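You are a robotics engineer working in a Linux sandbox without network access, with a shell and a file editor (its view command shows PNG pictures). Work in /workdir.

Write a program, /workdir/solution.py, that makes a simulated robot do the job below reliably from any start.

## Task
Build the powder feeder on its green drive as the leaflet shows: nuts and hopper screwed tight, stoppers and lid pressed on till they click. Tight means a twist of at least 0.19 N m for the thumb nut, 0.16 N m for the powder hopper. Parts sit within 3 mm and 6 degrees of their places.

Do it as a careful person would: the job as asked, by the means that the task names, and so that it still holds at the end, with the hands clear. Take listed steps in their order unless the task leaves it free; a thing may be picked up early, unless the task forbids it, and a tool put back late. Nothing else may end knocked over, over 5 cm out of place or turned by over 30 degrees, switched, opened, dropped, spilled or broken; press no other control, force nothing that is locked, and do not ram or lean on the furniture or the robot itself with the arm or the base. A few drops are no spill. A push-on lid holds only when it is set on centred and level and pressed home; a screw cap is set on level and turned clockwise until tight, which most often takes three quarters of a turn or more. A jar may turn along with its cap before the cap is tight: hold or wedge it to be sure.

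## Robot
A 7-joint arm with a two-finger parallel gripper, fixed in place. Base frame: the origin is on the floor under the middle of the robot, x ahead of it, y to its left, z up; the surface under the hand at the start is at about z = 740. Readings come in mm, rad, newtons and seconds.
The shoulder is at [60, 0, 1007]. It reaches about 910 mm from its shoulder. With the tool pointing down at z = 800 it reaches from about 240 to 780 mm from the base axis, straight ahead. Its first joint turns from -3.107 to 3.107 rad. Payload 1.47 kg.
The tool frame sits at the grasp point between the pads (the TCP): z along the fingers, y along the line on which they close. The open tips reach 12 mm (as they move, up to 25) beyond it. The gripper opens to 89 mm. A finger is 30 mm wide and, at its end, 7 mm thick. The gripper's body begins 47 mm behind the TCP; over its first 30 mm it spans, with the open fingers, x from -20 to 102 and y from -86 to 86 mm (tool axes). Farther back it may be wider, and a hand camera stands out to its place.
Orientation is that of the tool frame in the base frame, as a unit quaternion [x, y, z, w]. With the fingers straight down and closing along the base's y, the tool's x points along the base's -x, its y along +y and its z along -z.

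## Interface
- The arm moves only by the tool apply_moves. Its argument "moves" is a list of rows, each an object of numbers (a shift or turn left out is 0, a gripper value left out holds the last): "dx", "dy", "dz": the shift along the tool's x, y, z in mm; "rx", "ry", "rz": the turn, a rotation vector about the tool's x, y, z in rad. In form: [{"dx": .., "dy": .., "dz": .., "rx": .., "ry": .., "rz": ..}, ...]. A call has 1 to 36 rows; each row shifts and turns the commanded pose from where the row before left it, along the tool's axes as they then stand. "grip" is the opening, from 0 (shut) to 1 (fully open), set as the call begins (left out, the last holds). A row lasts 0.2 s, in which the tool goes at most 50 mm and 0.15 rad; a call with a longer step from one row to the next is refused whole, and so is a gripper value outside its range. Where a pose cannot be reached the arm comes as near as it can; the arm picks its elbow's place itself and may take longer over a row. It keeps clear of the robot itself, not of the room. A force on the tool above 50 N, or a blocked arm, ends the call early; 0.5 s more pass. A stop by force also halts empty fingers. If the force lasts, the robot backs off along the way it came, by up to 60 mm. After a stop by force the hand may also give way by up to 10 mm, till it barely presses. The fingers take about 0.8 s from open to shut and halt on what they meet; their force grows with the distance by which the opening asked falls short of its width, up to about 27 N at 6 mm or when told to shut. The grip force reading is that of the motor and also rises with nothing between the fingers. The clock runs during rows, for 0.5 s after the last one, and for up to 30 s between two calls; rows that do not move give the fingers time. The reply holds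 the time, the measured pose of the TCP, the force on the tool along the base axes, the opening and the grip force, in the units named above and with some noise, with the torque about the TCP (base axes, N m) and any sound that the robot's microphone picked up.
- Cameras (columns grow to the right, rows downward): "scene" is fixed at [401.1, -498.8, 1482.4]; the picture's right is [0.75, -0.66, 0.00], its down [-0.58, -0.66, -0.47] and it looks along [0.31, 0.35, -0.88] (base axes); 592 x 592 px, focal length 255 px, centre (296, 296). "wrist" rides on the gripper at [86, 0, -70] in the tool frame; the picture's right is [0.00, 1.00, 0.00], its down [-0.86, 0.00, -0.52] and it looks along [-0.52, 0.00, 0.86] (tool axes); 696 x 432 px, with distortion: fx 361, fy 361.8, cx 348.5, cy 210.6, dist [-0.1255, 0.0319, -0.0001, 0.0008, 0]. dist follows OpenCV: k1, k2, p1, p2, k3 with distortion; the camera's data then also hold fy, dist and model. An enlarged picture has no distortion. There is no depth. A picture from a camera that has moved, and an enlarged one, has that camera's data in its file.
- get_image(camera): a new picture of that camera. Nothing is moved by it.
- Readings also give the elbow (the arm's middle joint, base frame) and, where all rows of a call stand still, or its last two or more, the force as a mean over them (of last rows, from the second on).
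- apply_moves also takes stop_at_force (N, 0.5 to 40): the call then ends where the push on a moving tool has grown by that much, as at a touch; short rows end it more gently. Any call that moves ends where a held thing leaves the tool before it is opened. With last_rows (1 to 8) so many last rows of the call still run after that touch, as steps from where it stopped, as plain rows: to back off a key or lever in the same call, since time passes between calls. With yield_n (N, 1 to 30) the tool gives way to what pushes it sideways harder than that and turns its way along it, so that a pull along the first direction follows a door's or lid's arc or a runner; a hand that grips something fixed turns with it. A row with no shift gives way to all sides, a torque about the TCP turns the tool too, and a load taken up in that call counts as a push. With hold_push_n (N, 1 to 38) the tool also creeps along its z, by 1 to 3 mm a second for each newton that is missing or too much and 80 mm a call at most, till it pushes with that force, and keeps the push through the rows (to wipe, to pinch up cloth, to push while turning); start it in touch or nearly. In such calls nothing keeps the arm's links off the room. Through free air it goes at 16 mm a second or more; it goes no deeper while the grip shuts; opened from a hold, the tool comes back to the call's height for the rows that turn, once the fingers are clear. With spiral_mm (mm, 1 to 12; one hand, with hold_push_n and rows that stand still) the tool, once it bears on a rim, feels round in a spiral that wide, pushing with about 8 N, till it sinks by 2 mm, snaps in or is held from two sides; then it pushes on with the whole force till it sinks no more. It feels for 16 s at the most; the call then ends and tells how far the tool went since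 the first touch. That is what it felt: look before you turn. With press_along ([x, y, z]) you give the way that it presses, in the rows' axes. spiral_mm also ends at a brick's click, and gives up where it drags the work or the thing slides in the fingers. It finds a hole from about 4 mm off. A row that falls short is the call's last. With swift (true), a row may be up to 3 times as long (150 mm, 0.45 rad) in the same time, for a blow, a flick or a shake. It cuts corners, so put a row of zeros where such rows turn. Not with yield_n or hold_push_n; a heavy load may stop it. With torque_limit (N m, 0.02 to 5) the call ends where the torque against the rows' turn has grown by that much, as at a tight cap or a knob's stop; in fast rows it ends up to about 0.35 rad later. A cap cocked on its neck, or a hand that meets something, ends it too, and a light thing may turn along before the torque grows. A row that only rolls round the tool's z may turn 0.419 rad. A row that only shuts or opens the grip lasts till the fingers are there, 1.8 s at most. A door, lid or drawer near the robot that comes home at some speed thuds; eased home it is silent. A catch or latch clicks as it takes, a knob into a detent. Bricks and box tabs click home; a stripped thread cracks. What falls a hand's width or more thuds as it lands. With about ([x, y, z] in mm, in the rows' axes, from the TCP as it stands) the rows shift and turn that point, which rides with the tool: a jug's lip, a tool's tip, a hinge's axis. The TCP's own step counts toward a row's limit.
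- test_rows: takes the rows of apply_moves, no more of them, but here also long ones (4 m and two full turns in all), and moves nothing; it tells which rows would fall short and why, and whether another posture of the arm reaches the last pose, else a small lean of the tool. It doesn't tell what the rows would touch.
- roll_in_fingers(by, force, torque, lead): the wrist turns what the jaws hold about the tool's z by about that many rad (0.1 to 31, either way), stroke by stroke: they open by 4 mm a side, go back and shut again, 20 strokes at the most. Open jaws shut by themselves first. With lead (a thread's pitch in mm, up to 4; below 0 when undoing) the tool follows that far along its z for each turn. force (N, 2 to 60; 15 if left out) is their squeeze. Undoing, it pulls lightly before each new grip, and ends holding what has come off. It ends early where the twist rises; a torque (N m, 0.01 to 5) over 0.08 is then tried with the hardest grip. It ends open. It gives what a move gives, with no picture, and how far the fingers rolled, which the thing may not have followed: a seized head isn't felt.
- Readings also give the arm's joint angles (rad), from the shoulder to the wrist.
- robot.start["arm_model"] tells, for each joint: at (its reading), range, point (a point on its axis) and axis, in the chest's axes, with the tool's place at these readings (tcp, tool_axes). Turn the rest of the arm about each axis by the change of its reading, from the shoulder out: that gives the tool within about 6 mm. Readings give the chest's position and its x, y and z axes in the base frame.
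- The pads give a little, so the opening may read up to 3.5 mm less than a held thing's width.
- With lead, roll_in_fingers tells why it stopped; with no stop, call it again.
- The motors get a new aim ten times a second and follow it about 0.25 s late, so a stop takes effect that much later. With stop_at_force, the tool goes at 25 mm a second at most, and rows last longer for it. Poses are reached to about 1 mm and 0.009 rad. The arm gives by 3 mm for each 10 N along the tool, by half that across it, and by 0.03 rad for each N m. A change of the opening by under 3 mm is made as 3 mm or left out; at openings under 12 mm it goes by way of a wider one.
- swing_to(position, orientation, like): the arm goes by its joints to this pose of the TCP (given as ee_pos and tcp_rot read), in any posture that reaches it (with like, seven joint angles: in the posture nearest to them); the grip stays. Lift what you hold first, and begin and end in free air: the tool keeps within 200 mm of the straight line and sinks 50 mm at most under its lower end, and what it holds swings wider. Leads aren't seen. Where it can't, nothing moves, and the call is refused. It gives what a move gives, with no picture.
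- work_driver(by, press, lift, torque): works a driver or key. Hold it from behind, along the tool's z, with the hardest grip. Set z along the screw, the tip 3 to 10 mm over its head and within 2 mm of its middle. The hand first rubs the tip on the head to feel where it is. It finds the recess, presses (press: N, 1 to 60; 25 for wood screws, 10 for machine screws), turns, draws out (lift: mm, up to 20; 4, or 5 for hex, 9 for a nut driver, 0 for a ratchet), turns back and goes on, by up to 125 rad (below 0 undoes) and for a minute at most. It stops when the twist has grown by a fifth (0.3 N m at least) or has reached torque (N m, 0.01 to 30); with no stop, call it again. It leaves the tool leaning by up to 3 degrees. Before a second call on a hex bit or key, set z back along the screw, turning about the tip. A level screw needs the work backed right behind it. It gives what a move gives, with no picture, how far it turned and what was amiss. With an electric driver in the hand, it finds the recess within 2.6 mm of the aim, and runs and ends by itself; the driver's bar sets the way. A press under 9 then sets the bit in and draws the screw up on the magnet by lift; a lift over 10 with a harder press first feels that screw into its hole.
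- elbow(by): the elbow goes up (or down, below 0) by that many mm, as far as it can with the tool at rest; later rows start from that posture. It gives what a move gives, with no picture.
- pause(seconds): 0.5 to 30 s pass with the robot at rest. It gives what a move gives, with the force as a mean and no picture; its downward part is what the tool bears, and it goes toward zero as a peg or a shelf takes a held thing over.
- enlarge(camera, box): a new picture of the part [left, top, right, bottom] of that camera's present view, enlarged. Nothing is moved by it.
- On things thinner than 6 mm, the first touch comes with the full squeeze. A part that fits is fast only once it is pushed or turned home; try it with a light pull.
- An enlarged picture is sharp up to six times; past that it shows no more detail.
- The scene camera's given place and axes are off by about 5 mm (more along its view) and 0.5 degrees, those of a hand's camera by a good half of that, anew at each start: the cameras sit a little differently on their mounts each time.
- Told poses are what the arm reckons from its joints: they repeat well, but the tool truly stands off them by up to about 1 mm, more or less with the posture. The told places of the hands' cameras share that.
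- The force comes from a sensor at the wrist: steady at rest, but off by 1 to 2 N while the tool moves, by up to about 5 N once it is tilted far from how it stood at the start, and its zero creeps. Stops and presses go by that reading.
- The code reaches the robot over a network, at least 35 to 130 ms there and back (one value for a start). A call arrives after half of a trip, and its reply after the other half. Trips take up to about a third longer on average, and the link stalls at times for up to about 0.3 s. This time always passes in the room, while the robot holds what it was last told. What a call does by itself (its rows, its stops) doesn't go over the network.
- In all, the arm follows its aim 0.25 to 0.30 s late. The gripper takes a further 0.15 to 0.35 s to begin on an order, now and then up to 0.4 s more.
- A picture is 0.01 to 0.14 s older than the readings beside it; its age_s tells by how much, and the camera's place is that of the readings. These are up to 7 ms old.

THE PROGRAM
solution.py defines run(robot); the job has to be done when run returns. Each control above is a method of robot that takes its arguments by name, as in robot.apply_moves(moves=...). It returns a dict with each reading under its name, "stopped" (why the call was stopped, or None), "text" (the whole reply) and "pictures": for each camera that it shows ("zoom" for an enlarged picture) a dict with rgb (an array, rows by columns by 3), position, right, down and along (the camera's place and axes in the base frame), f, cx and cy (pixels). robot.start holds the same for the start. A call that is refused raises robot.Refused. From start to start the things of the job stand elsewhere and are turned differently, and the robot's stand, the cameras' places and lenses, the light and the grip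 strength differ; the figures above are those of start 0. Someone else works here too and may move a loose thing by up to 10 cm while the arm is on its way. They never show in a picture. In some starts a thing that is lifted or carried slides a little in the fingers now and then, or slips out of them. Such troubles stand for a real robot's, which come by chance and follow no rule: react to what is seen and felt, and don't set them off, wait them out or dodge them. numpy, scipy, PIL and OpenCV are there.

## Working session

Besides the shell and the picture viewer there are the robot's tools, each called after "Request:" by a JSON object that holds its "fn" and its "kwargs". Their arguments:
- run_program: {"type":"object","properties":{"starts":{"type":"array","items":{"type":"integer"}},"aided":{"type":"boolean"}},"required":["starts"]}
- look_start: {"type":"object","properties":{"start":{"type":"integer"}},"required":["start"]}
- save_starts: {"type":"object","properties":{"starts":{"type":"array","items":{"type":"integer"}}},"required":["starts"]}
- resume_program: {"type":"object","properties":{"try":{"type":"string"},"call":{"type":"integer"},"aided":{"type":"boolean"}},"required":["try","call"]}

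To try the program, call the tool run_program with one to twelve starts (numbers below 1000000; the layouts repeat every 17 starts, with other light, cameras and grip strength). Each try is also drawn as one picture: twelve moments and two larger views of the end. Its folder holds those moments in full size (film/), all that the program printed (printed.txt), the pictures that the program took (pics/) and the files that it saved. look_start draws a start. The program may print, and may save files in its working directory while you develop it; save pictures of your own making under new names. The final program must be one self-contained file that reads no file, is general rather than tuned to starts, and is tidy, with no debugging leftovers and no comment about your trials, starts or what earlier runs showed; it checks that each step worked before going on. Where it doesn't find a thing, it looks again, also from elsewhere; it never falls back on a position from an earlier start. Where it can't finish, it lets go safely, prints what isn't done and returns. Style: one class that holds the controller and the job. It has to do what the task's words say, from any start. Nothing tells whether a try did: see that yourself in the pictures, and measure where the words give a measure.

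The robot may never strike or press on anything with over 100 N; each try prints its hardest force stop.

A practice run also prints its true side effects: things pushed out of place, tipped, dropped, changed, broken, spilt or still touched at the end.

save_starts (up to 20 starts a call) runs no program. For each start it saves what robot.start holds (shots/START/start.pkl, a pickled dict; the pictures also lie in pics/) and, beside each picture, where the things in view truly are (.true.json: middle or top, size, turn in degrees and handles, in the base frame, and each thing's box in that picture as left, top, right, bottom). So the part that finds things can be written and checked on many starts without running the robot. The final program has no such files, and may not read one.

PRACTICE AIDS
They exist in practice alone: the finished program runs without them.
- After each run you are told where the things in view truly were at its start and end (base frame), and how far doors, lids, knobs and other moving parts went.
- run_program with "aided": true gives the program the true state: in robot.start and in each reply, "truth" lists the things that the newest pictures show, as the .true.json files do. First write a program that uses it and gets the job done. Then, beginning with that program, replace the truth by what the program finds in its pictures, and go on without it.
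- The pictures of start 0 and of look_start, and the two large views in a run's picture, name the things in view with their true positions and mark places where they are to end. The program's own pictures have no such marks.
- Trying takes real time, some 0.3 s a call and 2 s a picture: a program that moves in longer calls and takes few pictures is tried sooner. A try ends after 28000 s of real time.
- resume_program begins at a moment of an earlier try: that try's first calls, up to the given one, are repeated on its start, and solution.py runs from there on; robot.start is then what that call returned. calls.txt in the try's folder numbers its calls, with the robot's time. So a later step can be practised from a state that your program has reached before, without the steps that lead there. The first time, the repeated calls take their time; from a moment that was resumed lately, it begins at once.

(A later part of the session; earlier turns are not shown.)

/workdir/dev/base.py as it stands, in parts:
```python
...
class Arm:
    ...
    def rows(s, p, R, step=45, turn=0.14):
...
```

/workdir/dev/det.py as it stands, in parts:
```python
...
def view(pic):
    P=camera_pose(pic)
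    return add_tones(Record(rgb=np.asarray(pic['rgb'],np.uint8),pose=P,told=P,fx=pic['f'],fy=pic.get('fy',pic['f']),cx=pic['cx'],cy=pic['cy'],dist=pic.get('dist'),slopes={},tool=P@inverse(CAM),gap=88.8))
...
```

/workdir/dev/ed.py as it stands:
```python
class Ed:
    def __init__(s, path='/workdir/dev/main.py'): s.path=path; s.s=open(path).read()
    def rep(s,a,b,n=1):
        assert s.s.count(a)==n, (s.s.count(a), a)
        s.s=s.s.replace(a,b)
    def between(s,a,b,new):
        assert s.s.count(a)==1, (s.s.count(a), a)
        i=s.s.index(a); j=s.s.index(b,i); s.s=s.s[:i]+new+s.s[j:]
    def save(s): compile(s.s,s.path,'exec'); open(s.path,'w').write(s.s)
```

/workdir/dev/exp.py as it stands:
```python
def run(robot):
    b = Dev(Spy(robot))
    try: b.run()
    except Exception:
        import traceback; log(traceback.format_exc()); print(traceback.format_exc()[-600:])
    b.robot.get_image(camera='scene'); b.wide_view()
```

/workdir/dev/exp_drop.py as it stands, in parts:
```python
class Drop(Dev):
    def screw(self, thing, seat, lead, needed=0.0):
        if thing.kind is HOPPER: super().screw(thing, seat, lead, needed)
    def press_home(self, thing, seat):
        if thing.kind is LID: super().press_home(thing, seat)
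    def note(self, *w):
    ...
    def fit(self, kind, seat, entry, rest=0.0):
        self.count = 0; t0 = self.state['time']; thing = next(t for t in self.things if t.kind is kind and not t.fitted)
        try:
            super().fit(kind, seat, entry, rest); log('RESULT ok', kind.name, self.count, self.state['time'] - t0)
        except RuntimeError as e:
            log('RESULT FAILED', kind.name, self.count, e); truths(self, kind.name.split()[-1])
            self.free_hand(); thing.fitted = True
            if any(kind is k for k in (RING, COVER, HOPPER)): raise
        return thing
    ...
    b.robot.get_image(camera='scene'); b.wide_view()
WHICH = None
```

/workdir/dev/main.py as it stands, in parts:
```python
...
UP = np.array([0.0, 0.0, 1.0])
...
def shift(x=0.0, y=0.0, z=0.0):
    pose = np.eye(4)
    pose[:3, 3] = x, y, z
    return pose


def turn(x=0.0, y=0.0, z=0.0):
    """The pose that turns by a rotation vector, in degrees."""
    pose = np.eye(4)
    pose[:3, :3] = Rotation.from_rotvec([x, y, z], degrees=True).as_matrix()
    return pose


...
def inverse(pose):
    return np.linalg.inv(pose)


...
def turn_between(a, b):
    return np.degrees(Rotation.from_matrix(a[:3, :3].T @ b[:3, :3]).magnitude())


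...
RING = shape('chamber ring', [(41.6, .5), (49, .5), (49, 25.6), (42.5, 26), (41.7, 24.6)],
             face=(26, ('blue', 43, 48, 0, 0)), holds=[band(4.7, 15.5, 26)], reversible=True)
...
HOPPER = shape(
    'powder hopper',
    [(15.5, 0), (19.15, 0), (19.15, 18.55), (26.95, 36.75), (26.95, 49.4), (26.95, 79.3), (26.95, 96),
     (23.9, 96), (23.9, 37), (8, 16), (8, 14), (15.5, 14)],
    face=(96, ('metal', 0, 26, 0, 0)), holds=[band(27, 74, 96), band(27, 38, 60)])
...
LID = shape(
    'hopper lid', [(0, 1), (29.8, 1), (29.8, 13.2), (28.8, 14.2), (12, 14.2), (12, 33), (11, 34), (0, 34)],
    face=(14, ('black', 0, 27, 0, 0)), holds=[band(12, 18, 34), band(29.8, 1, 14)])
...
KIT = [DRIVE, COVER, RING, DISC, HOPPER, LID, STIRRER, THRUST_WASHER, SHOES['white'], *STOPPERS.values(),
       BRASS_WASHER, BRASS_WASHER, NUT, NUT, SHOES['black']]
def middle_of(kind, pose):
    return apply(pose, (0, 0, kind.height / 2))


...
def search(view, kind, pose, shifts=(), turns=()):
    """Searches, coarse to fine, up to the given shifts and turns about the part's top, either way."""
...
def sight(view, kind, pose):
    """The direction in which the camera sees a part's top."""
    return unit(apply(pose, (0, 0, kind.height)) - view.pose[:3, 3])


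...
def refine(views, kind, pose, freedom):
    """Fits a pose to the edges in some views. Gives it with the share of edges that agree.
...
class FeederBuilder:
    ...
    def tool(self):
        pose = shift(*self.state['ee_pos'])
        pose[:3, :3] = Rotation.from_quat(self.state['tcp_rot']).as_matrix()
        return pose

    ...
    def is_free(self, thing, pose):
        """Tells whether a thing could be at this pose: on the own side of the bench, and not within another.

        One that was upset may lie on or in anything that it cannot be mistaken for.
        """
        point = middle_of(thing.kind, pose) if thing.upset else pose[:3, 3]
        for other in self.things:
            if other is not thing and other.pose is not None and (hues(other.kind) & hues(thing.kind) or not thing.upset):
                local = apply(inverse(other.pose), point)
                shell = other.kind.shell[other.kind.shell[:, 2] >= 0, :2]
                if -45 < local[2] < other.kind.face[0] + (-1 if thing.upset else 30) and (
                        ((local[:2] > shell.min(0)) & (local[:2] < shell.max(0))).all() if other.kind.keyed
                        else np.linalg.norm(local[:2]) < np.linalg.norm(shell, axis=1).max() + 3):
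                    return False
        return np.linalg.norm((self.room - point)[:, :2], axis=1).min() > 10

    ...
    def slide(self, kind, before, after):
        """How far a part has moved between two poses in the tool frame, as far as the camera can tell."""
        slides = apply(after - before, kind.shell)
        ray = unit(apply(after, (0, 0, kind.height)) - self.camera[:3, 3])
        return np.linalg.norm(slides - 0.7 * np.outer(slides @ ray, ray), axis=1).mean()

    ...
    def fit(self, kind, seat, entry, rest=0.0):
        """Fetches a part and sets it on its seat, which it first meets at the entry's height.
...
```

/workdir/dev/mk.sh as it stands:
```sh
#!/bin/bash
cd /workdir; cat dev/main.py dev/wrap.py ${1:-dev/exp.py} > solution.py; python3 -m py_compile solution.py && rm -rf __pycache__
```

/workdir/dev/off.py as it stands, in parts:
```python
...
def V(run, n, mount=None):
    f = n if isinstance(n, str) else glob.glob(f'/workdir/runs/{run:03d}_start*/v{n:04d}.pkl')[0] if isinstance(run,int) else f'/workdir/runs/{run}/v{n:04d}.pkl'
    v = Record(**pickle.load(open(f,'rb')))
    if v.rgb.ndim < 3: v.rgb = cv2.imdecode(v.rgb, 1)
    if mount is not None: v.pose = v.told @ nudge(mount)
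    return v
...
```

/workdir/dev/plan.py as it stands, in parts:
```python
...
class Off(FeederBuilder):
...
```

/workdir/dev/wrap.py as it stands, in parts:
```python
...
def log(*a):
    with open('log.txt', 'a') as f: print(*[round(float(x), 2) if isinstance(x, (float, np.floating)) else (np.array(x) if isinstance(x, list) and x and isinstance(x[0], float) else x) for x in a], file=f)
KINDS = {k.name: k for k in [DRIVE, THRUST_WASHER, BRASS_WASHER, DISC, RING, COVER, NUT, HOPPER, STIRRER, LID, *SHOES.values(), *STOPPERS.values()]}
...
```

```bash
cd /workdir && for r in 024_start127 024_start129 024_start132 024_start133 024_start134 028_start152; do echo $r; dev/lg $r | awk '/PICK stirrer/{f=1} /PICK hopper lid/{f=0} f' | grep -v real | awk '/^place/{f=1} /^short/{f=0} f' | cut -c1-110 | head -8; done; grep -E "^  #5(3[3-9]|4[0-9]|5[01]) " runs/028_start157/log.txt | sed 's/.*q3\/7/q/' | cut -c1-30 | tr '\n' ' '
```

```text
024_start127
place [664.68 -79.53 942.9 ] -10.25 11.86
 #354 {3} [ 665.3 -79.9 1029.9] F [-0.4 0.4 -0.2] Mz 0.0 gap 12.0 
 #355 {3} [ 663.8 -79.5 1029.7] F [-0.6 0.4 -0.1] Mz 0.0 gap 12.0 
 #356 {3} [ 665.1 -79.8 1029.7] F [-0.5 0.4 -0.2] Mz 0.0 gap 12.0 
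 #357 {36, 'stop_at_force': 5} [665.4 -79.7 992.9] F [-0.5 0.5 -0.2] Mz 0.0 gap 12.0 
 #358 {36, 'stop_at_force': 5} [665.6 -79.3 955.6] F [-0.8 0.5 -0.1] Mz 0.0 gap 12.0 
 #359 {18, 'stop_at_force': 5} [665.3 -79.5 942.6] F [-0.8 0.5 0.2] Mz 0.0 gap 12.0 stopped in row 18: TOUCH
024_start129
place [665.67 -79.53 942.45] -9.95 12.09
 #359 {3} [ 665.4 -79.1 1029.2] F [-0.4 -0.3 0. ] Mz 0.05 gap 11.9 
 #360 {3} [ 665.4 -79.1 1029.3] F [-0.3 -0.3 0. ] Mz 0.05 gap 11.9 
 #361 {3} [ 666.2 -80.2 1029.3] F [-0.5 -0.2 0. ] Mz 0.04 gap 11.9 
 #362 {3} [ 665.4 -79.3 1029.1] F [-0.4 -0.1 0. ] Mz 0.04 gap 11.9 
 #363 {36, 'stop_at_force': 5} [666.4 -79.3 992.2] F [-0.4 -0.1 0.1] Mz 0.04 gap 11.9 
 #364 {36, 'stop_at_force': 5} [666.4 -79.2 955.4] F [-0.1 0.1 0. ] Mz 0.03 gap 11.9 
 #365 {18, 'stop_at_force': 5} [666.3 -79.4 943.4] F [-0.2 -0.2 0.4] Mz 0.04 gap 11.9 stopped in row 16: TOUCH
024_start132
place [665.1 -80.18 942.23] -10.31 11.75
 #368 {3} [ 664. -80.4 1027.9] F [ 0. -0.3 -0.7] Mz 0.01 gap 11.9 
 #369 {3} [ 664.9 -80.8 1028.1] F [-0.3 -0.6 -0.7] Mz 0.02 gap 11.9 
 #370 {3} [ 665.1 -79.7 1027.8] F [ 0. -0.5 -0.8] Mz 0.01 gap 11.9 
 #371 {36, 'stop_at_force': 5} [665.8 -79.6 991.2] F [ 0. -0.2 -0.2] Mz 0.01 gap 11.9 
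 #372 {36, 'stop_at_force': 5} [666.2 -79.8 954.2] F [-0.1 -0.2 -1. ] Mz 0.01 gap 11.9 
 #373 {17, 'stop_at_force': 5} [665.8 -80.2 943.2] F [-0.5 -0.8 -0.1] Mz 0.02 gap 11.9 stopped in row 16: TOUC
024_start133
place [664.27 -79.34 946.14] -8.66 12.09
 #371 {3} [ 663.7 -79.1 1032.3] F [-0.1 -0.1 -0.6] Mz 0.01 gap 11.6 | stops so far: 1, the hardest at 50 N
 #372 {3} [ 663.7 -79.1 1032.4] F [-0.1 0. -0.7] Mz 0.0 gap 11.6 | stops so far: 1, the hardest at 50 N
 #373 {3} [ 664.8 -79.8 1032.3] F [-0.1 -0.4 -0.7] Mz 0.02 gap 11.6 | stops so far: 1, the hardest at 50 N
 #374 {3} [ 664.8 -79.8 1032.4] F [-0.2 0. -0.7] Mz 0.01 gap 11.6 | stops so far: 1, the hardest at 50 N
 #375 {36, 'stop_at_force': 5} [665.4 -79.3 996. ] F [-0.1 0. -0.5] Mz 0.01 gap 11.6 stops so far: 1, the hard
 #376 {36, 'stop_at_force': 5} [666. -79.5 959.4] F [-0.1 -0.2 -0.8] Mz 0.02 gap 11.6 stops so far: 1, the har
 #377 {17, 'stop_at_force': 5} [666.2 -79.5 947.3] F [ 0.4 -0.2 0.1] Mz 0.01 gap 11.6 stops so far: 1, the har
024_start134
place [665.82 -79.76 942.04] -10.62 11.99
 #384 {3} [ 665.1 -79.6 1028.5] F [ 0.4 -0.2 -1.1] Mz 0.01 gap 12.0 
 #385 {3} [ 666.3 -80.1 1028.5] F [ 0.5 -0.3 -1.1] Mz 0.02 gap 12.0 
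 #386 {3} [ 666.3 -80.1 1028.5] F [ 0.4 -0.5 -1. ] Mz 0.02 gap 12.0 
 #387 {3} [ 665.3 -79.7 1028.4] F [ 0.5 -0.4 -1.1] Mz 0.02 gap 12.0 
 #388 {36, 'stop_at_force': 5} [666.4 -79.6 991.8] F [ 0.4 -0.3 -1.2] Mz 0.02 gap 12.0 
 #389 {36, 'stop_at_force': 5} [666.5 -79.2 954.8] F [ 0.7 -0.4 -0.9] Mz 0.02 gap 12.0 
 #390 {17, 'stop_at_force': 5} [666.6 -80. 942.8] F [-0.1 -0.8 -0.6] Mz 0.02 gap 12.0 stopped in row 17: TOUCH
028_start152
place [663.13 -80.09 940.31] -1.46 13.64 0.0
 #437 {3} [ 663.1 -79.8 1027.8] F [ 0. -0.7 -0.2] Mz 0.01 gap 11.9 
 #438 {36, 'stop_at_force': 5} [664.6 -79.7 990.4] F [ 0.1 -0.4 -0.4] Mz 0.01 gap 11.9 
 #439 {36, 'stop_at_force': 5} [666.2 -80.4 954.6] F [-1.1 -0.6 0.1] Mz 0.01 gap 11.9 
 #440 {18, 'stop_at_force': 5} [666.8 -79.7 944. ] F [-0.3 -0.5 -0.2] Mz 0.01 gap 11.9 stopped in row 15: TOUC
 #441 {7, 'stop_at_force': 5} [666.8 -80. 943.5] F [-0.5 -0.5 0. ] Mz 0.0 gap 11.9 stopped in row 6: TOUCH
in hand stirrer [-10.25 -0.61 3.28] [-0.72 7.56 1.65] 0.28
 true [668. -80. 881.] [830. 932.] tilt 1 yaw 79.0 in tool [-13.36 0.16 61.07]
q 0.01 0.01 mean force: [-0.4, q -0.07 -0.16 mean force: [-0. q -0.07 -0.15 mean force: [-0. q -0.07 -0.15 mean force: [-0. q -0.07 -0.15  q -0.07 -0.15  q -0.07 -0.16 stopped in row 1 q -0.07 -0.16 stopped in row 6 q -0.05 -0.2 mean force: [-1.4 q -0.06 -0.18 stopped in row 6 q -0.06 -0.16 mean force: [-0. q -0.06 -0.15 mean force: [-0. q -0.06 -0.15  q -0.06 -0.16  q -0.06 -0.16 stopped in row 1 
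```

```bash
cd /workdir; cat > /tmp/e.py <<'E'
from ed import Ed
e=Ed()
e.between("        rows, aims, at = [], [], self.goal","        rows += [{'dz'",'''        rows, aims, at = [], [], self.goal
        for start, pose in zip([self.goal] + poses, poses):
            count = int(max(np.linalg.norm((pose - start)[:3, 3]) / step, turn_between(start, pose) / swivel) + 0.99)
            for index in range(count):
                # Rows are sent in round figures; what that leaves over is made up in the next one.
                change = inverse(at) @ between(start, pose, (index + 1) / count)
                values = np.r_[change[:3, 3].round(1), Rotation.from_matrix(change[:3, :3]).as_rotvec().round(3)]
                rows.append(dict(zip(('dx', 'dy', 'dz', 'rx', 'ry', 'rz'), values.tolist())))
                at = at @ shift(*values[:3]) @ turn(*np.degrees(values[3:]))
                aims.append(at)
''')
e.save()
E
dev/py /tmp/e.py
cat > dev/hand2.py <<'E'
from plan import *
import re
for run in sys.argv[1:]:
    L=open(f'/workdir/runs/{run}/log.txt').read().split('\n'); b=Off(f'/workdir/runs/{run}/state_finding.pkl'); pic=None
    for i,l in enumerate(L):
        if l.startswith('  pic'): pic=int(l.split()[1][1:])
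        if l.startswith('in hand'):
            v=V(run,pic); kind=KINDS[v.hint[0]]; pose=v.hint[1]; play=6 if v.held else 1.5
            exp=inverse(v.tool)@pose; closing=v.tool[:3,1]; ray=sight(v,kind,pose)
            spins=[1.5*play*pose[:3,2]] if kind.period else [1.5*play*UP] if kind is RING else []
            p=search(v,kind,pose,[play*np.cross(ray,closing),play*ray,closing],[2*play*closing,*spins])
            fr=(2,2,2,2,2,2 if kind.period else 0)
            p1,s1=refine([v],kind,p,fr); p0,s0=refine([v],kind,pose,fr)
            d1=b.slide(kind,exp,inverse(v.tool)@p1); d0=b.slide(kind,exp,inverse(v.tool)@p0)
            top=(0,0,kind.height)
            if max(d0,d1)>(.4 if v.held else .7):
                tr=L[i+1] if 'in tool' in L[i+1] else ''
                m=lambda q:middle_of(kind,inverse(v.tool)@q).round(1)
                print(run[-3:],pic,'held' if v.held else 'new ',f'{kind.name[:14]:14s}','exp',m(pose),'search',m(p1),'%.2f d%.1f'%(s1,d1),'direct',m(p0),'%.2f d%.1f'%(s0,d0),'true',tr.split('in tool')[-1],flush=True)
E
(dev/py dev/hand2.py 028_start157 028_start150 026_start135 026_start136 > /tmp/c0.txt 2>&1 &); dev/py dev/hand2.py 028_start152 028_start146 026_start137 026_start140; sleep 5; cat /tmp/c0.txt
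```

```text
152 433 new  stirrer        exp [-11.8   0.1  60. ] search [-12.9   0.3  63.1] 0.51 d1.6 direct [-11.4   0.3  59.6] 0.44 d0.4 true 
152 436 held stirrer        exp [-12.8   0.3  63.1] search [-11.8   0.4  60.9] 0.66 d1.1 direct [-12.6   0.2  62.9] 0.63 d0.1 true  [-12.36  -0.    61.98]
152 442 held stirrer        exp [-11.7   0.5  61. ] search [-15.8   0.2  65.7] 0.27 d3.6 direct [-14.5   0.1  62.5] 0.50 d1.1 true  [-13.36   0.16  61.07]
152 443 held stirrer        exp [-11.8   0.5  61. ] search [-15.6   0.1  65.4] 0.33 d3.5 direct [-14.3   0.1  62.8] 0.44 d1.0 true  [-13.36   0.16  61.07]
146 431 held stirrer        exp [-11.1  -0.3  60.5] search [-13.3  -0.3  66. ] 0.72 d3.1 direct [-11.8  -0.3  61.3] 0.21 d0.6 true  [-13.06   0.48  65.62]
137 80 held chamber ring   exp [-0.7 44.  27.8] search [-0.9 44.  27.3] 0.77 d0.6 direct [-0.8 44.  27.4] 0.65 d0.5 true  [-0.93 44.29 27.19]
137 256 new  black shoe     exp [ 0.2 -0.1 30.6] search [-0.3  0.2 32.1] 0.53 d0.9 direct [ 0.2 -0.4 30.7] 0.14 d0.4 true 
157 161 held chamber cover  exp [ 0.5 -0.  21.4] search [ 0.4 -0.  23.7] 0.80 d2.1 direct [ 0.6 -0.1 22.5] 0.53 d1.7 true  [-0.78 15.38 24.4 ]
157 291 new  thumb nut      exp [-1.6 -0.1 17.2] search [-0.5  0.1 17.1] 0.89 d0.8 direct [-1.2  0.  17. ] 0.21 d0.2 true 
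157 535 held stirrer        exp [-11.8   0.2  61.5] search [-11.9   0.4  60.8] 0.65 d0.6 direct [-10.8   0.3  60.2] 0.64 d0.6 true  [-12.28   0.35  61.09]
157 542 held stirrer        exp [-11.9   0.5  60.8] search [-19.7   0.2  73.3] 0.20 d6.9 direct [-11.7  -0.   60.3] 0.32 d0.7 true  [-14.79   0.17  64.63]
157 543 held stirrer        exp [-11.9   0.5  60.8] search [-21.2   0.5  75.9] 0.21 d8.3 direct [-12.9  -0.   62.3] 0.25 d0.9 true  [-14.79   0.17  64.63]
157 547 held stirrer        exp [-11.9   0.5  60.7] search [-14.6   0.2  62.4] 0.63 d1.5 direct [-13.4   0.2  61.2] 0.53 d0.8 true  [-15.65  -0.29  63.92]
150 412 held stirrer        exp [-11.6   0.2  61. ] search [-10.9   0.2  60.1] 0.75 d0.4 direct [-10.8   0.2  60. ] 0.75 d0.5 true  [-12.73  -0.14  62.32]
```

```bash
cd /workdir && cat > /tmp/e.py <<'E'
from ed import Ed
e=Ed()
e.rep('''def shrunk(view''','''def better_fit(view, kind, poses, freedom):
    """The best of the fits that start from each of the poses."""
    return max((refine([view], kind, pose, freedom) for pose in poses), key=lambda fit: fit[1])


def shrunk(view''')
e.rep("""        pose = search(view, kind, pose, [play * np.cross(ray, closing), play * ray, closing],
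                      [2 * play * closing, *spins])
        pose, share = refine([view], kind, pose, (2, 2, 2, 2, 2, 2 if kind.period else 0))
""","""        found = search(view, kind, pose, [play * np.cross(ray, closing), play * ray, closing],
                       [2 * play * closing, *spins])
        pose, share = better_fit(view, kind, (pose, found), (2, 2, 2, 2, 2, 2 if kind.period else 0))
""")
e.rep("if seen is None or self.slide(kind, self.seen, seen) < 0.5:","if seen is None or min(self.slide(kind, before, seen) for before in (self.seen, self.grip)) < 0.5:")
e.rep("""        pose = search(view, kind, pose, [7 * UP, 1.5 * view.pose[:3, 0]], [0 * UP if kind.keyed else kind.period / 2 * UP])
        pose, share = refine([view], kind, pose, (1, 1, 2, 0, 0, kind.period > 0))
""","""        spin = 0 if kind.keyed else kind.period / 2
        found = [search(view, kind, pose, [reach * UP, 1.5 * view.pose[:3, 0]], [spin * UP]) for reach in (2, 7)]
        pose, share = better_fit(view, kind, found, (1, 1, 2, 0, 0, kind.period > 0))
""")
e.rep("""                if height > rest + 3.2:
                    raise LookupError(f'the {kind.name} sits too high')
""","""                if abs(height - rest) > 3.2:
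                    raise LookupError(f'the {kind.name} does not seem to sit right')
""")
e.save()
E
dev/py /tmp/e.py; dev/lg 028_start157 | awk '/MISHAP the thumb nut slip/{f=1} /^short/{if(f){print;exit}} f' | grep -E "^(found thumb|MISHAP|LOCATE|inspect|     true| true|grasp|in hand|first|second|place|short| \(cpu)" | cut -c1-160; dev/lg 028_start146 | awk '/MISHAP the chamber cover/{f=1} /^short/{if(f){print;exit}} f' | grep -E "^(found chamber|MISHAP|LOCATE|inspect|     true| true|grasp|in hand|first|second|place|short| \(cpu)" | cut -c1-160; grep -h -B1 "MISHAP.*slipped" runs/028_*/log.txt | grep "#" | cut -c1-120
```

```text
MISHAP the thumb nut slipped out of the fingers
LOCATE v0235 upset ['thumb nut']
found thumb nut [650. 168. 764.] 0.0 0.0 0.74
found thumb nut [650. 166. 772.] 0.0 0.0 0.91
 (cpu likeliest 10.07 )
inspect thumb nut [649.73 167.73 770.85] 2.02 -58.37 0.51
 true [700. 153. 773.] [755. 790.] tilt 52 yaw 139.0
 true [650. 168. 770.] [762. 779.] tilt 0 yaw 93.0
MISHAP the thumb nut is not where it was seen
LOCATE v0255 upset ['thumb nut']
found thumb nut [650. 168. 764.] 0.0 0.0 0.76
found thumb nut [665.97 -77.85 812. ] 0.0 0.0 0.52
 (cpu likeliest 11.11 )
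inspect thumb nut [666.93 -79.61 823.21] 162.11 -2.67 0.28
 true [700. 153. 773.] [755. 790.] tilt 52 yaw 139.0
 true [650. 168. 770.] [762. 779.] tilt 0 yaw 93.0
first thumb nut [670.64 -80.02 812.04] 0.17
MISHAP the thumb nut is not where it was seen
LOCATE v0279 upset ['thumb nut']
found thumb nut [650. 168. 764.] 0.0 0.0 0.76
found thumb nut [689.99 143.99 780.16] 45.0 90.0 0.49
 (cpu likeliest 11.84 )
inspect thumb nut [700.28 153.22 773.5 ] 51.28 38.88 0.56
 true [700. 153. 773.] [755. 790.] tilt 52 yaw 139.0
 true [650. 168. 770.] [762. 779.] tilt 0 yaw 93.0
grasp [703.79 156.79 791.86] 36.25 12.34 1.5 25.0 69.84 0.0 False
in hand thumb nut [1.37 0.1 0.21] [-0.34 -3.22 -0.3 ] 0.9
 true [700. 154. 773.] [756. 790.] tilt 54 yaw 137.0
 true [650. 168. 770.] [762. 779.] tilt 0 yaw 93.0
in hand thumb nut [ 0.16 0. -0.07] [-0.07 0.31 -0.07] 0.78
 true [650. -18. 856.] [847. 865.] tilt 3 yaw 136.0 in tool [-1.5 0.38 18.15]
 true [650. 168. 770.] [762. 779.] tilt 0 yaw 93.0 in tool [ 13.86 -162.08 142.1 ]
place [641.38 -23.56 847.56] 29.01 39.33 0.0
short by -0.26 [-1.11 -0.34 -0.27]
MISHAP the chamber cover slipped out of the fingers
LOCATE v0120 upset ['chamber cover']
found chamber cover [ 606. -300. 740.] 8.0 0.0 1.07
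 (cpu likeliest 66.19 )
inspect chamber cover [ 605.89 -298.88 751.81] 0.06 126.15 0.9
 true [ 590. -301. 752.] [740. 764.] tilt 0 yaw -81.0
first chamber cover [ 605.88 -299.03 739.67] 0.88
second chamber cover [ 605.93 -298.78 739.67] [ 605.93 -299. 739.94] 8.56 0.82 0.09
 true [ 590. -301. 752.] [740. 764.] tilt 0 yaw -81.0
grasp [ 605.93 -299. 774.16] -78.71 0.0 0.0 30 20.77 0.0 False
in hand chamber cover [-0.08 -0.11 0.16] [-0.05 0.09 0.12] 0.86
 true [ 590. -301. 752.] [740. 764.] tilt 0 yaw -81.0
in hand chamber cover [-0.01 0. -0.05] [0. 0.05 0.04] 0.81
 true [650. -80. 860.] [848. 872.] tilt 0 yaw -90.0 in tool [-1.15 15.9 22.28]
place [666.04 -79.89 840.17] -87.34 0.26 0.0
in hand chamber cover [-0.03 -0.03 -0.04] [-0.15 0.08 0. ] 0.77
 true [650. -81. 826.] [814. 838.] tilt 0 yaw -90.0 in tool [-0.44 16.07 22.32]
short by -0.17 [ 0.18 0.69 -0.17]
  #105  {'moves': 6} t 222.0 [ 600.6 -299.9  806.8] F [-0.1  0.   0.3] Mz -0.01 gap 0.0 q3/7 -0.23 0.76 mean force: [0.1
  #87  {'moves': 6} t 195.2 [ 785.5 -409.1  806.3] F [-0.4 -1.3 -0.3] Mz 0.12 gap 0.0 q3/7 -0.13 -0.1 stopped in row 5: 
  #220  {'moves': 15} t 454.7 [680.6 111.3 847.8] F [ 0.3 -0.2  0.6] Mz 0.0 gap 0.0 q3/7 0.34 0.1 stopped in row 5: the 
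```

```bash
cd /workdir && cat > /tmp/e.py <<'E'
from ed import Ed
e=Ed()
e.rep("""                if -45 < local[2] < other.kind.face[0] + (-1 if thing.upset else 30) and (""",
"""                if -45 < local[2] < other.kind.face[0] + (-1 if thing.upset and other.kind.size > 70 else 30) and (""")
e.rep("One that was upset may lie on or in anything that it cannot be mistaken for.","One that was upset may lie on any large thing, and against any that it cannot be mistaken for.")
e.save()
e=Ed('/workdir/dev/exp_drop.py')
e.rep("        try:\n            super().fit(","        if kind.name in SKIP: return thing\n        try:\n            super().fit(")
e.rep("        if thing.kind is HOPPER: super()","        if thing.kind is HOPPER and HOPPER.name not in SKIP: super()")
e.rep("        if thing.kind is LID: super()","        if thing.kind is LID and LID.name not in SKIP: super()")
e.rep("WHICH = None","WHICH = ['thumb nut', 'black shoe', 'white shoe', 'red stopper', 'blue stopper']\nSKIP = ['white thrust washer', 'metering disc', 'brass washer', 'powder hopper', 'stirrer', 'hopper lid']")
e.save()
E
dev/py /tmp/e.py; python3 - <<'E'
import sys; sys.dont_write_bytecode=True; sys.path.insert(0,'/workdir/dev')
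from main import *
print([(k.name,round(k.size)) for k in KIT])
E
sed -n 1,32p dev/exp_drop.py | head -14
```

```text
[('drive', 220), ('chamber cover', 200), ('chamber ring', 101), ('metering disc', 76), ('powder hopper', 110), ('hopper lid', 68), ('stirrer', 103), ('white thrust washer', 32), ('white shoe', 39), ('red stopper', 31), ('blue stopper', 31), ('brass washer', 18), ('brass washer', 18), ('thumb nut', 30), ('thumb nut', 30), ('black shoe', 39)]
class Drop(Dev):
    def screw(self, thing, seat, lead, needed=0.0):
        if thing.kind is HOPPER and HOPPER.name not in SKIP: super().screw(thing, seat, lead, needed)
    def press_home(self, thing, seat):
        if thing.kind is LID and LID.name not in SKIP: super().press_home(thing, seat)
    def note(self, *w):
        super().note(*w)
        if w[0] == 'MISHAP':
            self.count += 1
            if self.count > 6: raise RuntimeError('too many')
    def fit(self, kind, seat, entry, rest=0.0):
        self.count = 0; t0 = self.state['time']; thing = next(t for t in self.things if t.kind is kind and not t.fitted)
        if kind.name in SKIP: return thing
        try:
```

```bash
cd /workdir && sed -i 's/other.kind.size > 70/other.kind.size > 60/' dev/main.py && dev/mk.sh dev/exp_drop.py
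```

```text
(no output)
```

Request:
{"fn": "run_program", "kwargs": {"starts": [161,162,164,165], "aided": true}}

```text
start 161: the program ran to its end; ended at 1131 s after 490 calls; force stops 0; side effects: none; picture: runs/029_start161/film.png
truly, at the start (base frame, mm): white thrust washer middle [712.0, 85.0, 771.0], turned 90.0 degrees; metering disc middle [774.0, -405.0, 748.0], turned 104.0 degrees; chamber ring middle [774.0, -226.0, 753.0], turned 89.0 degrees; chamber cover middle [624.0, -283.0, 752.0], turned -117.0 degrees; brass washer middle [660.0, 80.0, 771.0], turned 90.0 degrees; brass washer middle [660.0, 130.0, 771.0], turned 90.0 degrees; spreader shoe middle [608.0, 80.0, 760.0], turned 90.0 degrees; suction shoe middle [608.0, 130.0, 760.0], turned 90.0 degrees; stirrer middle [785.0, 120.0, 795.0], turned 90.0 degrees; thumb nut middle [701.0, 157.0, 770.0], turned 90.0 degrees; thumb nut middle [660.0, 230.0, 770.0], turned 110.0 degrees; gas stopper middle [608.0, 180.0, 768.0], turned 90.0 degrees; outlet stopper middle [608.0, 230.0, 768.0], turned 90.0 degrees; powder hopper middle [630.0, -431.0, 788.0], turned -93.0 degrees; hopper lid middle [831.0, 248.0, 757.0], turned 97.0 degrees
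truly, at the end (base frame, mm): white thrust washer middle [712.0, 85.0, 771.0], turned 90.0 degrees; metering disc middle [774.0, -405.0, 748.0], turned 104.0 degrees; chamber cover middle [651.0, -80.0, 818.0], turned -90.0 degrees; brass washer middle [660.0, 80.0, 771.0], turned 90.0 degrees; brass washer middle [660.0, 130.0, 771.0], turned 90.0 degrees; spreader shoe middle [625.0, -62.0, 812.0], turned 37.0 degrees; suction shoe middle [625.0, -96.0, 812.0], turned 60.0 degrees; stirrer middle [785.0, 120.0, 795.0], turned 90.0 degrees; thumb nut middle [712.0, 46.0, 752.0], turned -140.0 degrees; thumb nut middle [650.0, -141.0, 832.0], turned -132.0 degrees; gas stopper middle [614.0, -22.0, 822.0], turned 94.0 degrees; outlet stopper middle [614.0, -138.0, 822.0], turned 61.0 degrees; powder hopper middle [630.0, -431.0, 788.0], turned -93.0 degrees; hopper lid middle [831.0, 248.0, 757.0], turned 97.0 degrees
Looking again: the thumb nut slipped out of the fingers.
Looking again: the thumb nut is not where it was seen.
Looking again: the thumb nut is not where it was seen.
Looking again: the thumb nut is not where it was seen.
Looking again: the thumb nut is not where it was seen.
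Looking again: the thumb nut is not where it was seen.
Looking again: the thumb nut is not where it was seen.
Looking again: the thumb nut slipped out of the fingers.
Looking again: the black shoe slipped out of the fingers.
Looking again: the white shoe slipped out of the fingers.
Looking again: the red stopper slipped out of the fingers.
Looking again: the blue stopper slipped out of the fingers.
The feeder is built.

start 162: the program ran to its end; ended at 1540 s after 632 calls; force stops 0; side effects: none; picture: runs/029_start162/film.png
truly, at the start (base frame, mm): white thrust washer middle [712.0, 85.0, 771.0], turned 90.0 degrees; metering disc middle [749.0, -380.0, 748.0], turned 90.0 degrees; chamber ring middle [681.0, -243.0, 753.0], turned 100.0 degrees; chamber cover middle [522.0, -182.0, 752.0], turned -62.0 degrees; brass washer middle [660.0, 80.0, 771.0], turned 90.0 degrees; brass washer middle [660.0, 130.0, 771.0], turned 90.0 degrees; spreader shoe middle [608.0, 80.0, 760.0], turned 90.0 degrees; suction shoe middle [608.0, 130.0, 760.0], turned 90.0 degrees; stirrer middle [785.0, 120.0, 795.0], turned 90.0 degrees; thumb nut middle [660.0, 180.0, 770.0], turned 90.0 degrees; thumb nut middle [703.0, 229.0, 770.0], turned 86.0 degrees; gas stopper middle [608.0, 180.0, 768.0], turned 90.0 degrees; outlet stopper middle [608.0, 230.0, 768.0], turned 90.0 degrees; powder hopper middle [581.0, -440.0, 788.0], turned -107.0 degrees; hopper lid middle [793.0, 251.0, 757.0], turned 90.0 degrees
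truly, at the end (base frame, mm): white thrust washer middle [712.0, 85.0, 771.0], turned 90.0 degrees; metering disc middle [749.0, -380.0, 748.0], turned 90.0 degrees; chamber ring middle [651.0, -80.0, 793.0], turned 101.0 degrees; chamber cover middle [651.0, -80.0, 818.0], turned -90.0 degrees; brass washer middle [660.0, 80.0, 771.0], turned 90.0 degrees; brass washer middle [660.0, 130.0, 771.0], turned 90.0 degrees; spreader shoe middle [625.0, -63.0, 812.0], turned 17.0 degrees; suction shoe middle [624.0, -97.0, 812.0], turned -23.0 degrees; stirrer middle [785.0, 120.0, 795.0], turned 90.0 degrees; thumb nut middle [650.0, -19.0, 832.0], turned 98.0 degrees; thumb nut middle [650.0, -141.0, 832.0], turned 16.0 degrees; gas stopper middle [613.0, -22.0, 822.0], turned 80.0 degrees; outlet stopper middle [631.0, -168.0, 754.0], turned -116.0 degrees; powder hopper middle [581.0, -440.0, 788.0], turned -107.0 degrees; hopper lid middle [793.0, 251.0, 757.0], turned 90.0 degrees
Looking again: the chamber cover slipped out of the fingers.
Looking again: the thumb nut slipped out of the fingers.
Looking again: the thumb nut is not where it was seen.
Looking again: the thumb nut slipped out of the fingers.
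Looking again: the thumb nut is not where it was seen.
Looking again: the thumb nut does not show in its place.
Looking again: the thumb nut is not where it was seen.
Looking again: the black shoe slipped out of the fingers.
Looking again: the white shoe slipped out of the fingers.
Looking again: the red stopper slipped out of the fingers.
Looking again: there is no way to take the red stopper.
Looking again: the red stopper is not where it was seen.
Looking again: there is no way to take the red stopper.
Looking again: there is no way to take the red stopper.
Looking again: the red stopper is not where it was seen.
Looking again: there is no way to take the red stopper.
Looking again: the blue stopper slipped out of the fingers.
The feeder is built.

start 164: the program ran to its end; ended at 1754 s after 657 calls; force stops 0; side effects: none; picture: runs/029_start164/film.png
truly, at the start (base frame, mm): white thrust washer middle [712.0, 85.0, 771.0], turned 90.0 degrees; metering disc middle [836.0, -381.0, 748.0], turned 75.0 degrees; chamber ring middle [700.0, -270.0, 753.0], turned 65.0 degrees; chamber cover middle [515.0, -224.0, 752.0], turned -95.0 degrees; brass washer middle [660.0, 80.0, 771.0], turned 90.0 degrees; brass washer middle [660.0, 130.0, 771.0], turned 90.0 degrees; spreader shoe middle [608.0, 80.0, 760.0], turned 90.0 degrees; suction shoe middle [608.0, 130.0, 760.0], turned 90.0 degrees; stirrer middle [785.0, 120.0, 795.0], turned 90.0 degrees; thumb nut middle [691.0, 183.0, 770.0], turned 66.0 degrees; thumb nut middle [675.0, 232.0, 770.0], turned 89.0 degrees; gas stopper middle [608.0, 180.0, 768.0], turned 90.0 degrees; outlet stopper middle [608.0, 230.0, 768.0], turned 90.0 degrees; powder hopper middle [636.0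, -399.0, 788.0], turned -69.0 degrees; hopper lid middle [774.0, 221.0, 757.0], turned 112.0 degrees
truly, at the end (base frame, mm): white thrust washer middle [712.0, 85.0, 771.0], turned 90.0 degrees; metering disc middle [836.0, -381.0, 748.0], turned 75.0 degrees; chamber ring middle [649.0, -80.0, 793.0], turned 54.0 degrees; chamber cover middle [650.0, -80.0, 818.0], turned -90.0 degrees; brass washer middle [660.0, 81.0, 771.0], turned 93.0 degrees; brass washer middle [660.0, 130.0, 771.0], turned 90.0 degrees; spreader shoe middle [587.0, 39.0, 749.0], turned 127.0 degrees; suction shoe middle [624.0, -97.0, 812.0], turned 83.0 degrees; stirrer middle [785.0, 120.0, 795.0], turned 90.0 degrees; thumb nut middle [650.0, -141.0, 832.0], turned 9.0 degrees; thumb nut middle [661.0, 40.0, 753.0], turned 153.0 degrees; gas stopper middle [625.0, 23.0, 747.0], turned -166.0 degrees; outlet stopper middle [613.0, -138.0, 822.0], turned 68.0 degrees; powder hopper middle [636.0, -399.0, 788.0], turned -69.0 degrees; hopper lid middle [774.0, 221.0, 757.0], turned 112.0 degrees
Looking again: the thumb nut is not where it was seen.
Looking again: the thumb nut slipped out of the fingers.
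Looking again: the thumb nut is not where it was seen.
Looking again: the thumb nut is not where it was seen.
Looking again: the thumb nut is not where it was seen.
Looking again: the thumb nut is not where it was seen.
Looking again: the thumb nut is not where it was seen.
Looking again: the thumb nut slipped out of the fingers.
Looking again: the black shoe slipped out of the fingers.
Looking again: the white shoe slipped out of the fingers.
Looking again: the fingers met something on their way round the white shoe.
Looking again: the white shoe does not sit in the fingers as it should.
Looking again: there is no way to take the white shoe.
Looking again: there is no way to take the white shoe.
Looking again: the white shoe does not sit in the fingers as it should.
Looking again: there is no way to take the white shoe.
Looking again: the red stopper slipped out of the fingers.
Looking again: the blue stopper slipped out of the fingers.
Looking again: there is no way to take the blue stopper.
Looking again: there is no way to take the blue stopper.
Looking again: there is no way to take the blue stopper.
Looking again: there is no way to take the blue stopper.
Looking again: there is no way to take the blue stopper.
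Looking again: there is no way to take the blue stopper.
The feeder is built.

start 165: the program ran to its end; ended at 1243 s after 513 calls; force stops 0; side effects: none; picture: runs/029_start165/film.png
truly, at the start (base frame, mm): white thrust washer middle [712.0, 85.0, 771.0], turned 90.0 degrees; metering disc middle [656.0, -292.0, 748.0], turned 86.0 degrees; chamber ring middle [788.0, -147.0, 753.0], turned 112.0 degrees; chamber cover middle [519.0, -283.0, 752.0], turned -114.0 degrees; brass washer middle [660.0, 80.0, 771.0], turned 90.0 degrees; brass washer middle [660.0, 130.0, 771.0], turned 90.0 degrees; spreader shoe middle [608.0, 80.0, 760.0], turned 90.0 degrees; suction shoe middle [608.0, 130.0, 760.0], turned 90.0 degrees; stirrer middle [785.0, 120.0, 795.0], turned 90.0 degrees; thumb nut middle [675.0, 176.0, 770.0], turned 92.0 degrees; thumb nut middle [698.0, 239.0, 770.0], turned 88.0 degrees; gas stopper middle [608.0, 180.0, 768.0], turned 90.0 degrees; outlet stopper middle [608.0, 230.0, 768.0], turned 90.0 degrees; powder hopper middle [605.0, -431.0, 788.0], turned -129.0 degrees; hopper lid middle [831.0, 226.0, 757.0], turned 92.0 degrees
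truly, at the end (base frame, mm): white thrust washer middle [712.0, 85.0, 771.0], turned 90.0 degrees; metering disc middle [656.0, -292.0, 748.0], turned 86.0 degrees; chamber ring middle [651.0, -80.0, 793.0], turned 142.0 degrees; chamber cover middle [650.0, -80.0, 818.0], turned -90.0 degrees; brass washer middle [660.0, 80.0, 771.0], turned 90.0 degrees; brass washer middle [660.0, 130.0, 771.0], turned 90.0 degrees; spreader shoe middle [624.0, -62.0, 812.0], turned 15.0 degrees; suction shoe middle [624.0, -97.0, 812.0], turned 87.0 degrees; stirrer middle [785.0, 120.0, 795.0], turned 90.0 degrees; thumb nut middle [650.0, -19.0, 832.0], turned 152.0 degrees; thumb nut middle [650.0, -141.0, 832.0], turned 59.0 degrees; gas stopper middle [570.0, 138.0, 747.0], turned 116.0 degrees; outlet stopper middle [613.0, -138.0, 822.0], turned 112.0 degrees; powder hopper middle [605.0, -431.0, 788.0], turned -129.0 degrees; hopper lid middle [831.0, 226.0, 757.0], turned 92.0 degrees
Looking again: the thumb nut slipped out of the fingers.
Looking again: the thumb nut slipped out of the fingers.
Looking again: the thumb nut is not where it was seen.
Looking again: the black shoe slipped out of the fingers.
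Looking again: the white shoe slipped out of the fingers.
Looking again: the red stopper slipped out of the fingers.
Looking again: the red stopper is not where it was seen.
Looking again: the blue stopper slipped out of the fingers.
Looking again: there is no way to take the blue stopper.
Looking again: there is no way to take the blue stopper.
Looking again: there is no way to take the blue stopper.
Looking again: there is no way to take the blue stopper.
Looking again: there is no way to take the blue stopper.
Looking again: there is no way to take the blue stopper.
The feeder is built.
```

```bash
cd /workdir && ls dev runs | head -150 && wc -l dev/main.py
```

```text
dev:
base.py
cal0.npy
chain.py
det.py
ed.py
exp.py
exp_drop.py
hand2.py
inhand.py
insp.py
kin.py
last.py
lg
main.py
main_v1.py
main_v2.py
main_v3.py
mk.sh
off.py
plan.py
py
rank.py
raw
sum
tune.py
vis.py
wrap.py

runs:
002_start1
003_start0
004_start0
005_start0
006_start0
007_start0
008_start1
008_start11
008_start13
008_start14
008_start16
008_start2
008_start4
008_start7
009_start2
010_start0
011_start0
012_start0
013_start0
014_start0
015_start0
016_start0
017_start0
018_start0
019_start0
020_start0
021_start0
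022_start102
023_start102
023_start106
023_start120
023_start121
023_start122
023_start124
023_start125
023_start126
024_start127
024_start128
024_start129
024_start130
024_start131
024_start132
024_start133
024_start134
025_start135
025_start136
025_start137
025_start140
026_start135
026_start136
026_start137
026_start140
027_start141
027_start142
027_start143
027_start144
028_start146
028_start150
028_start152
028_start157
029_start161
029_start162
029_start164
029_start165
1654 dev/main.py
```

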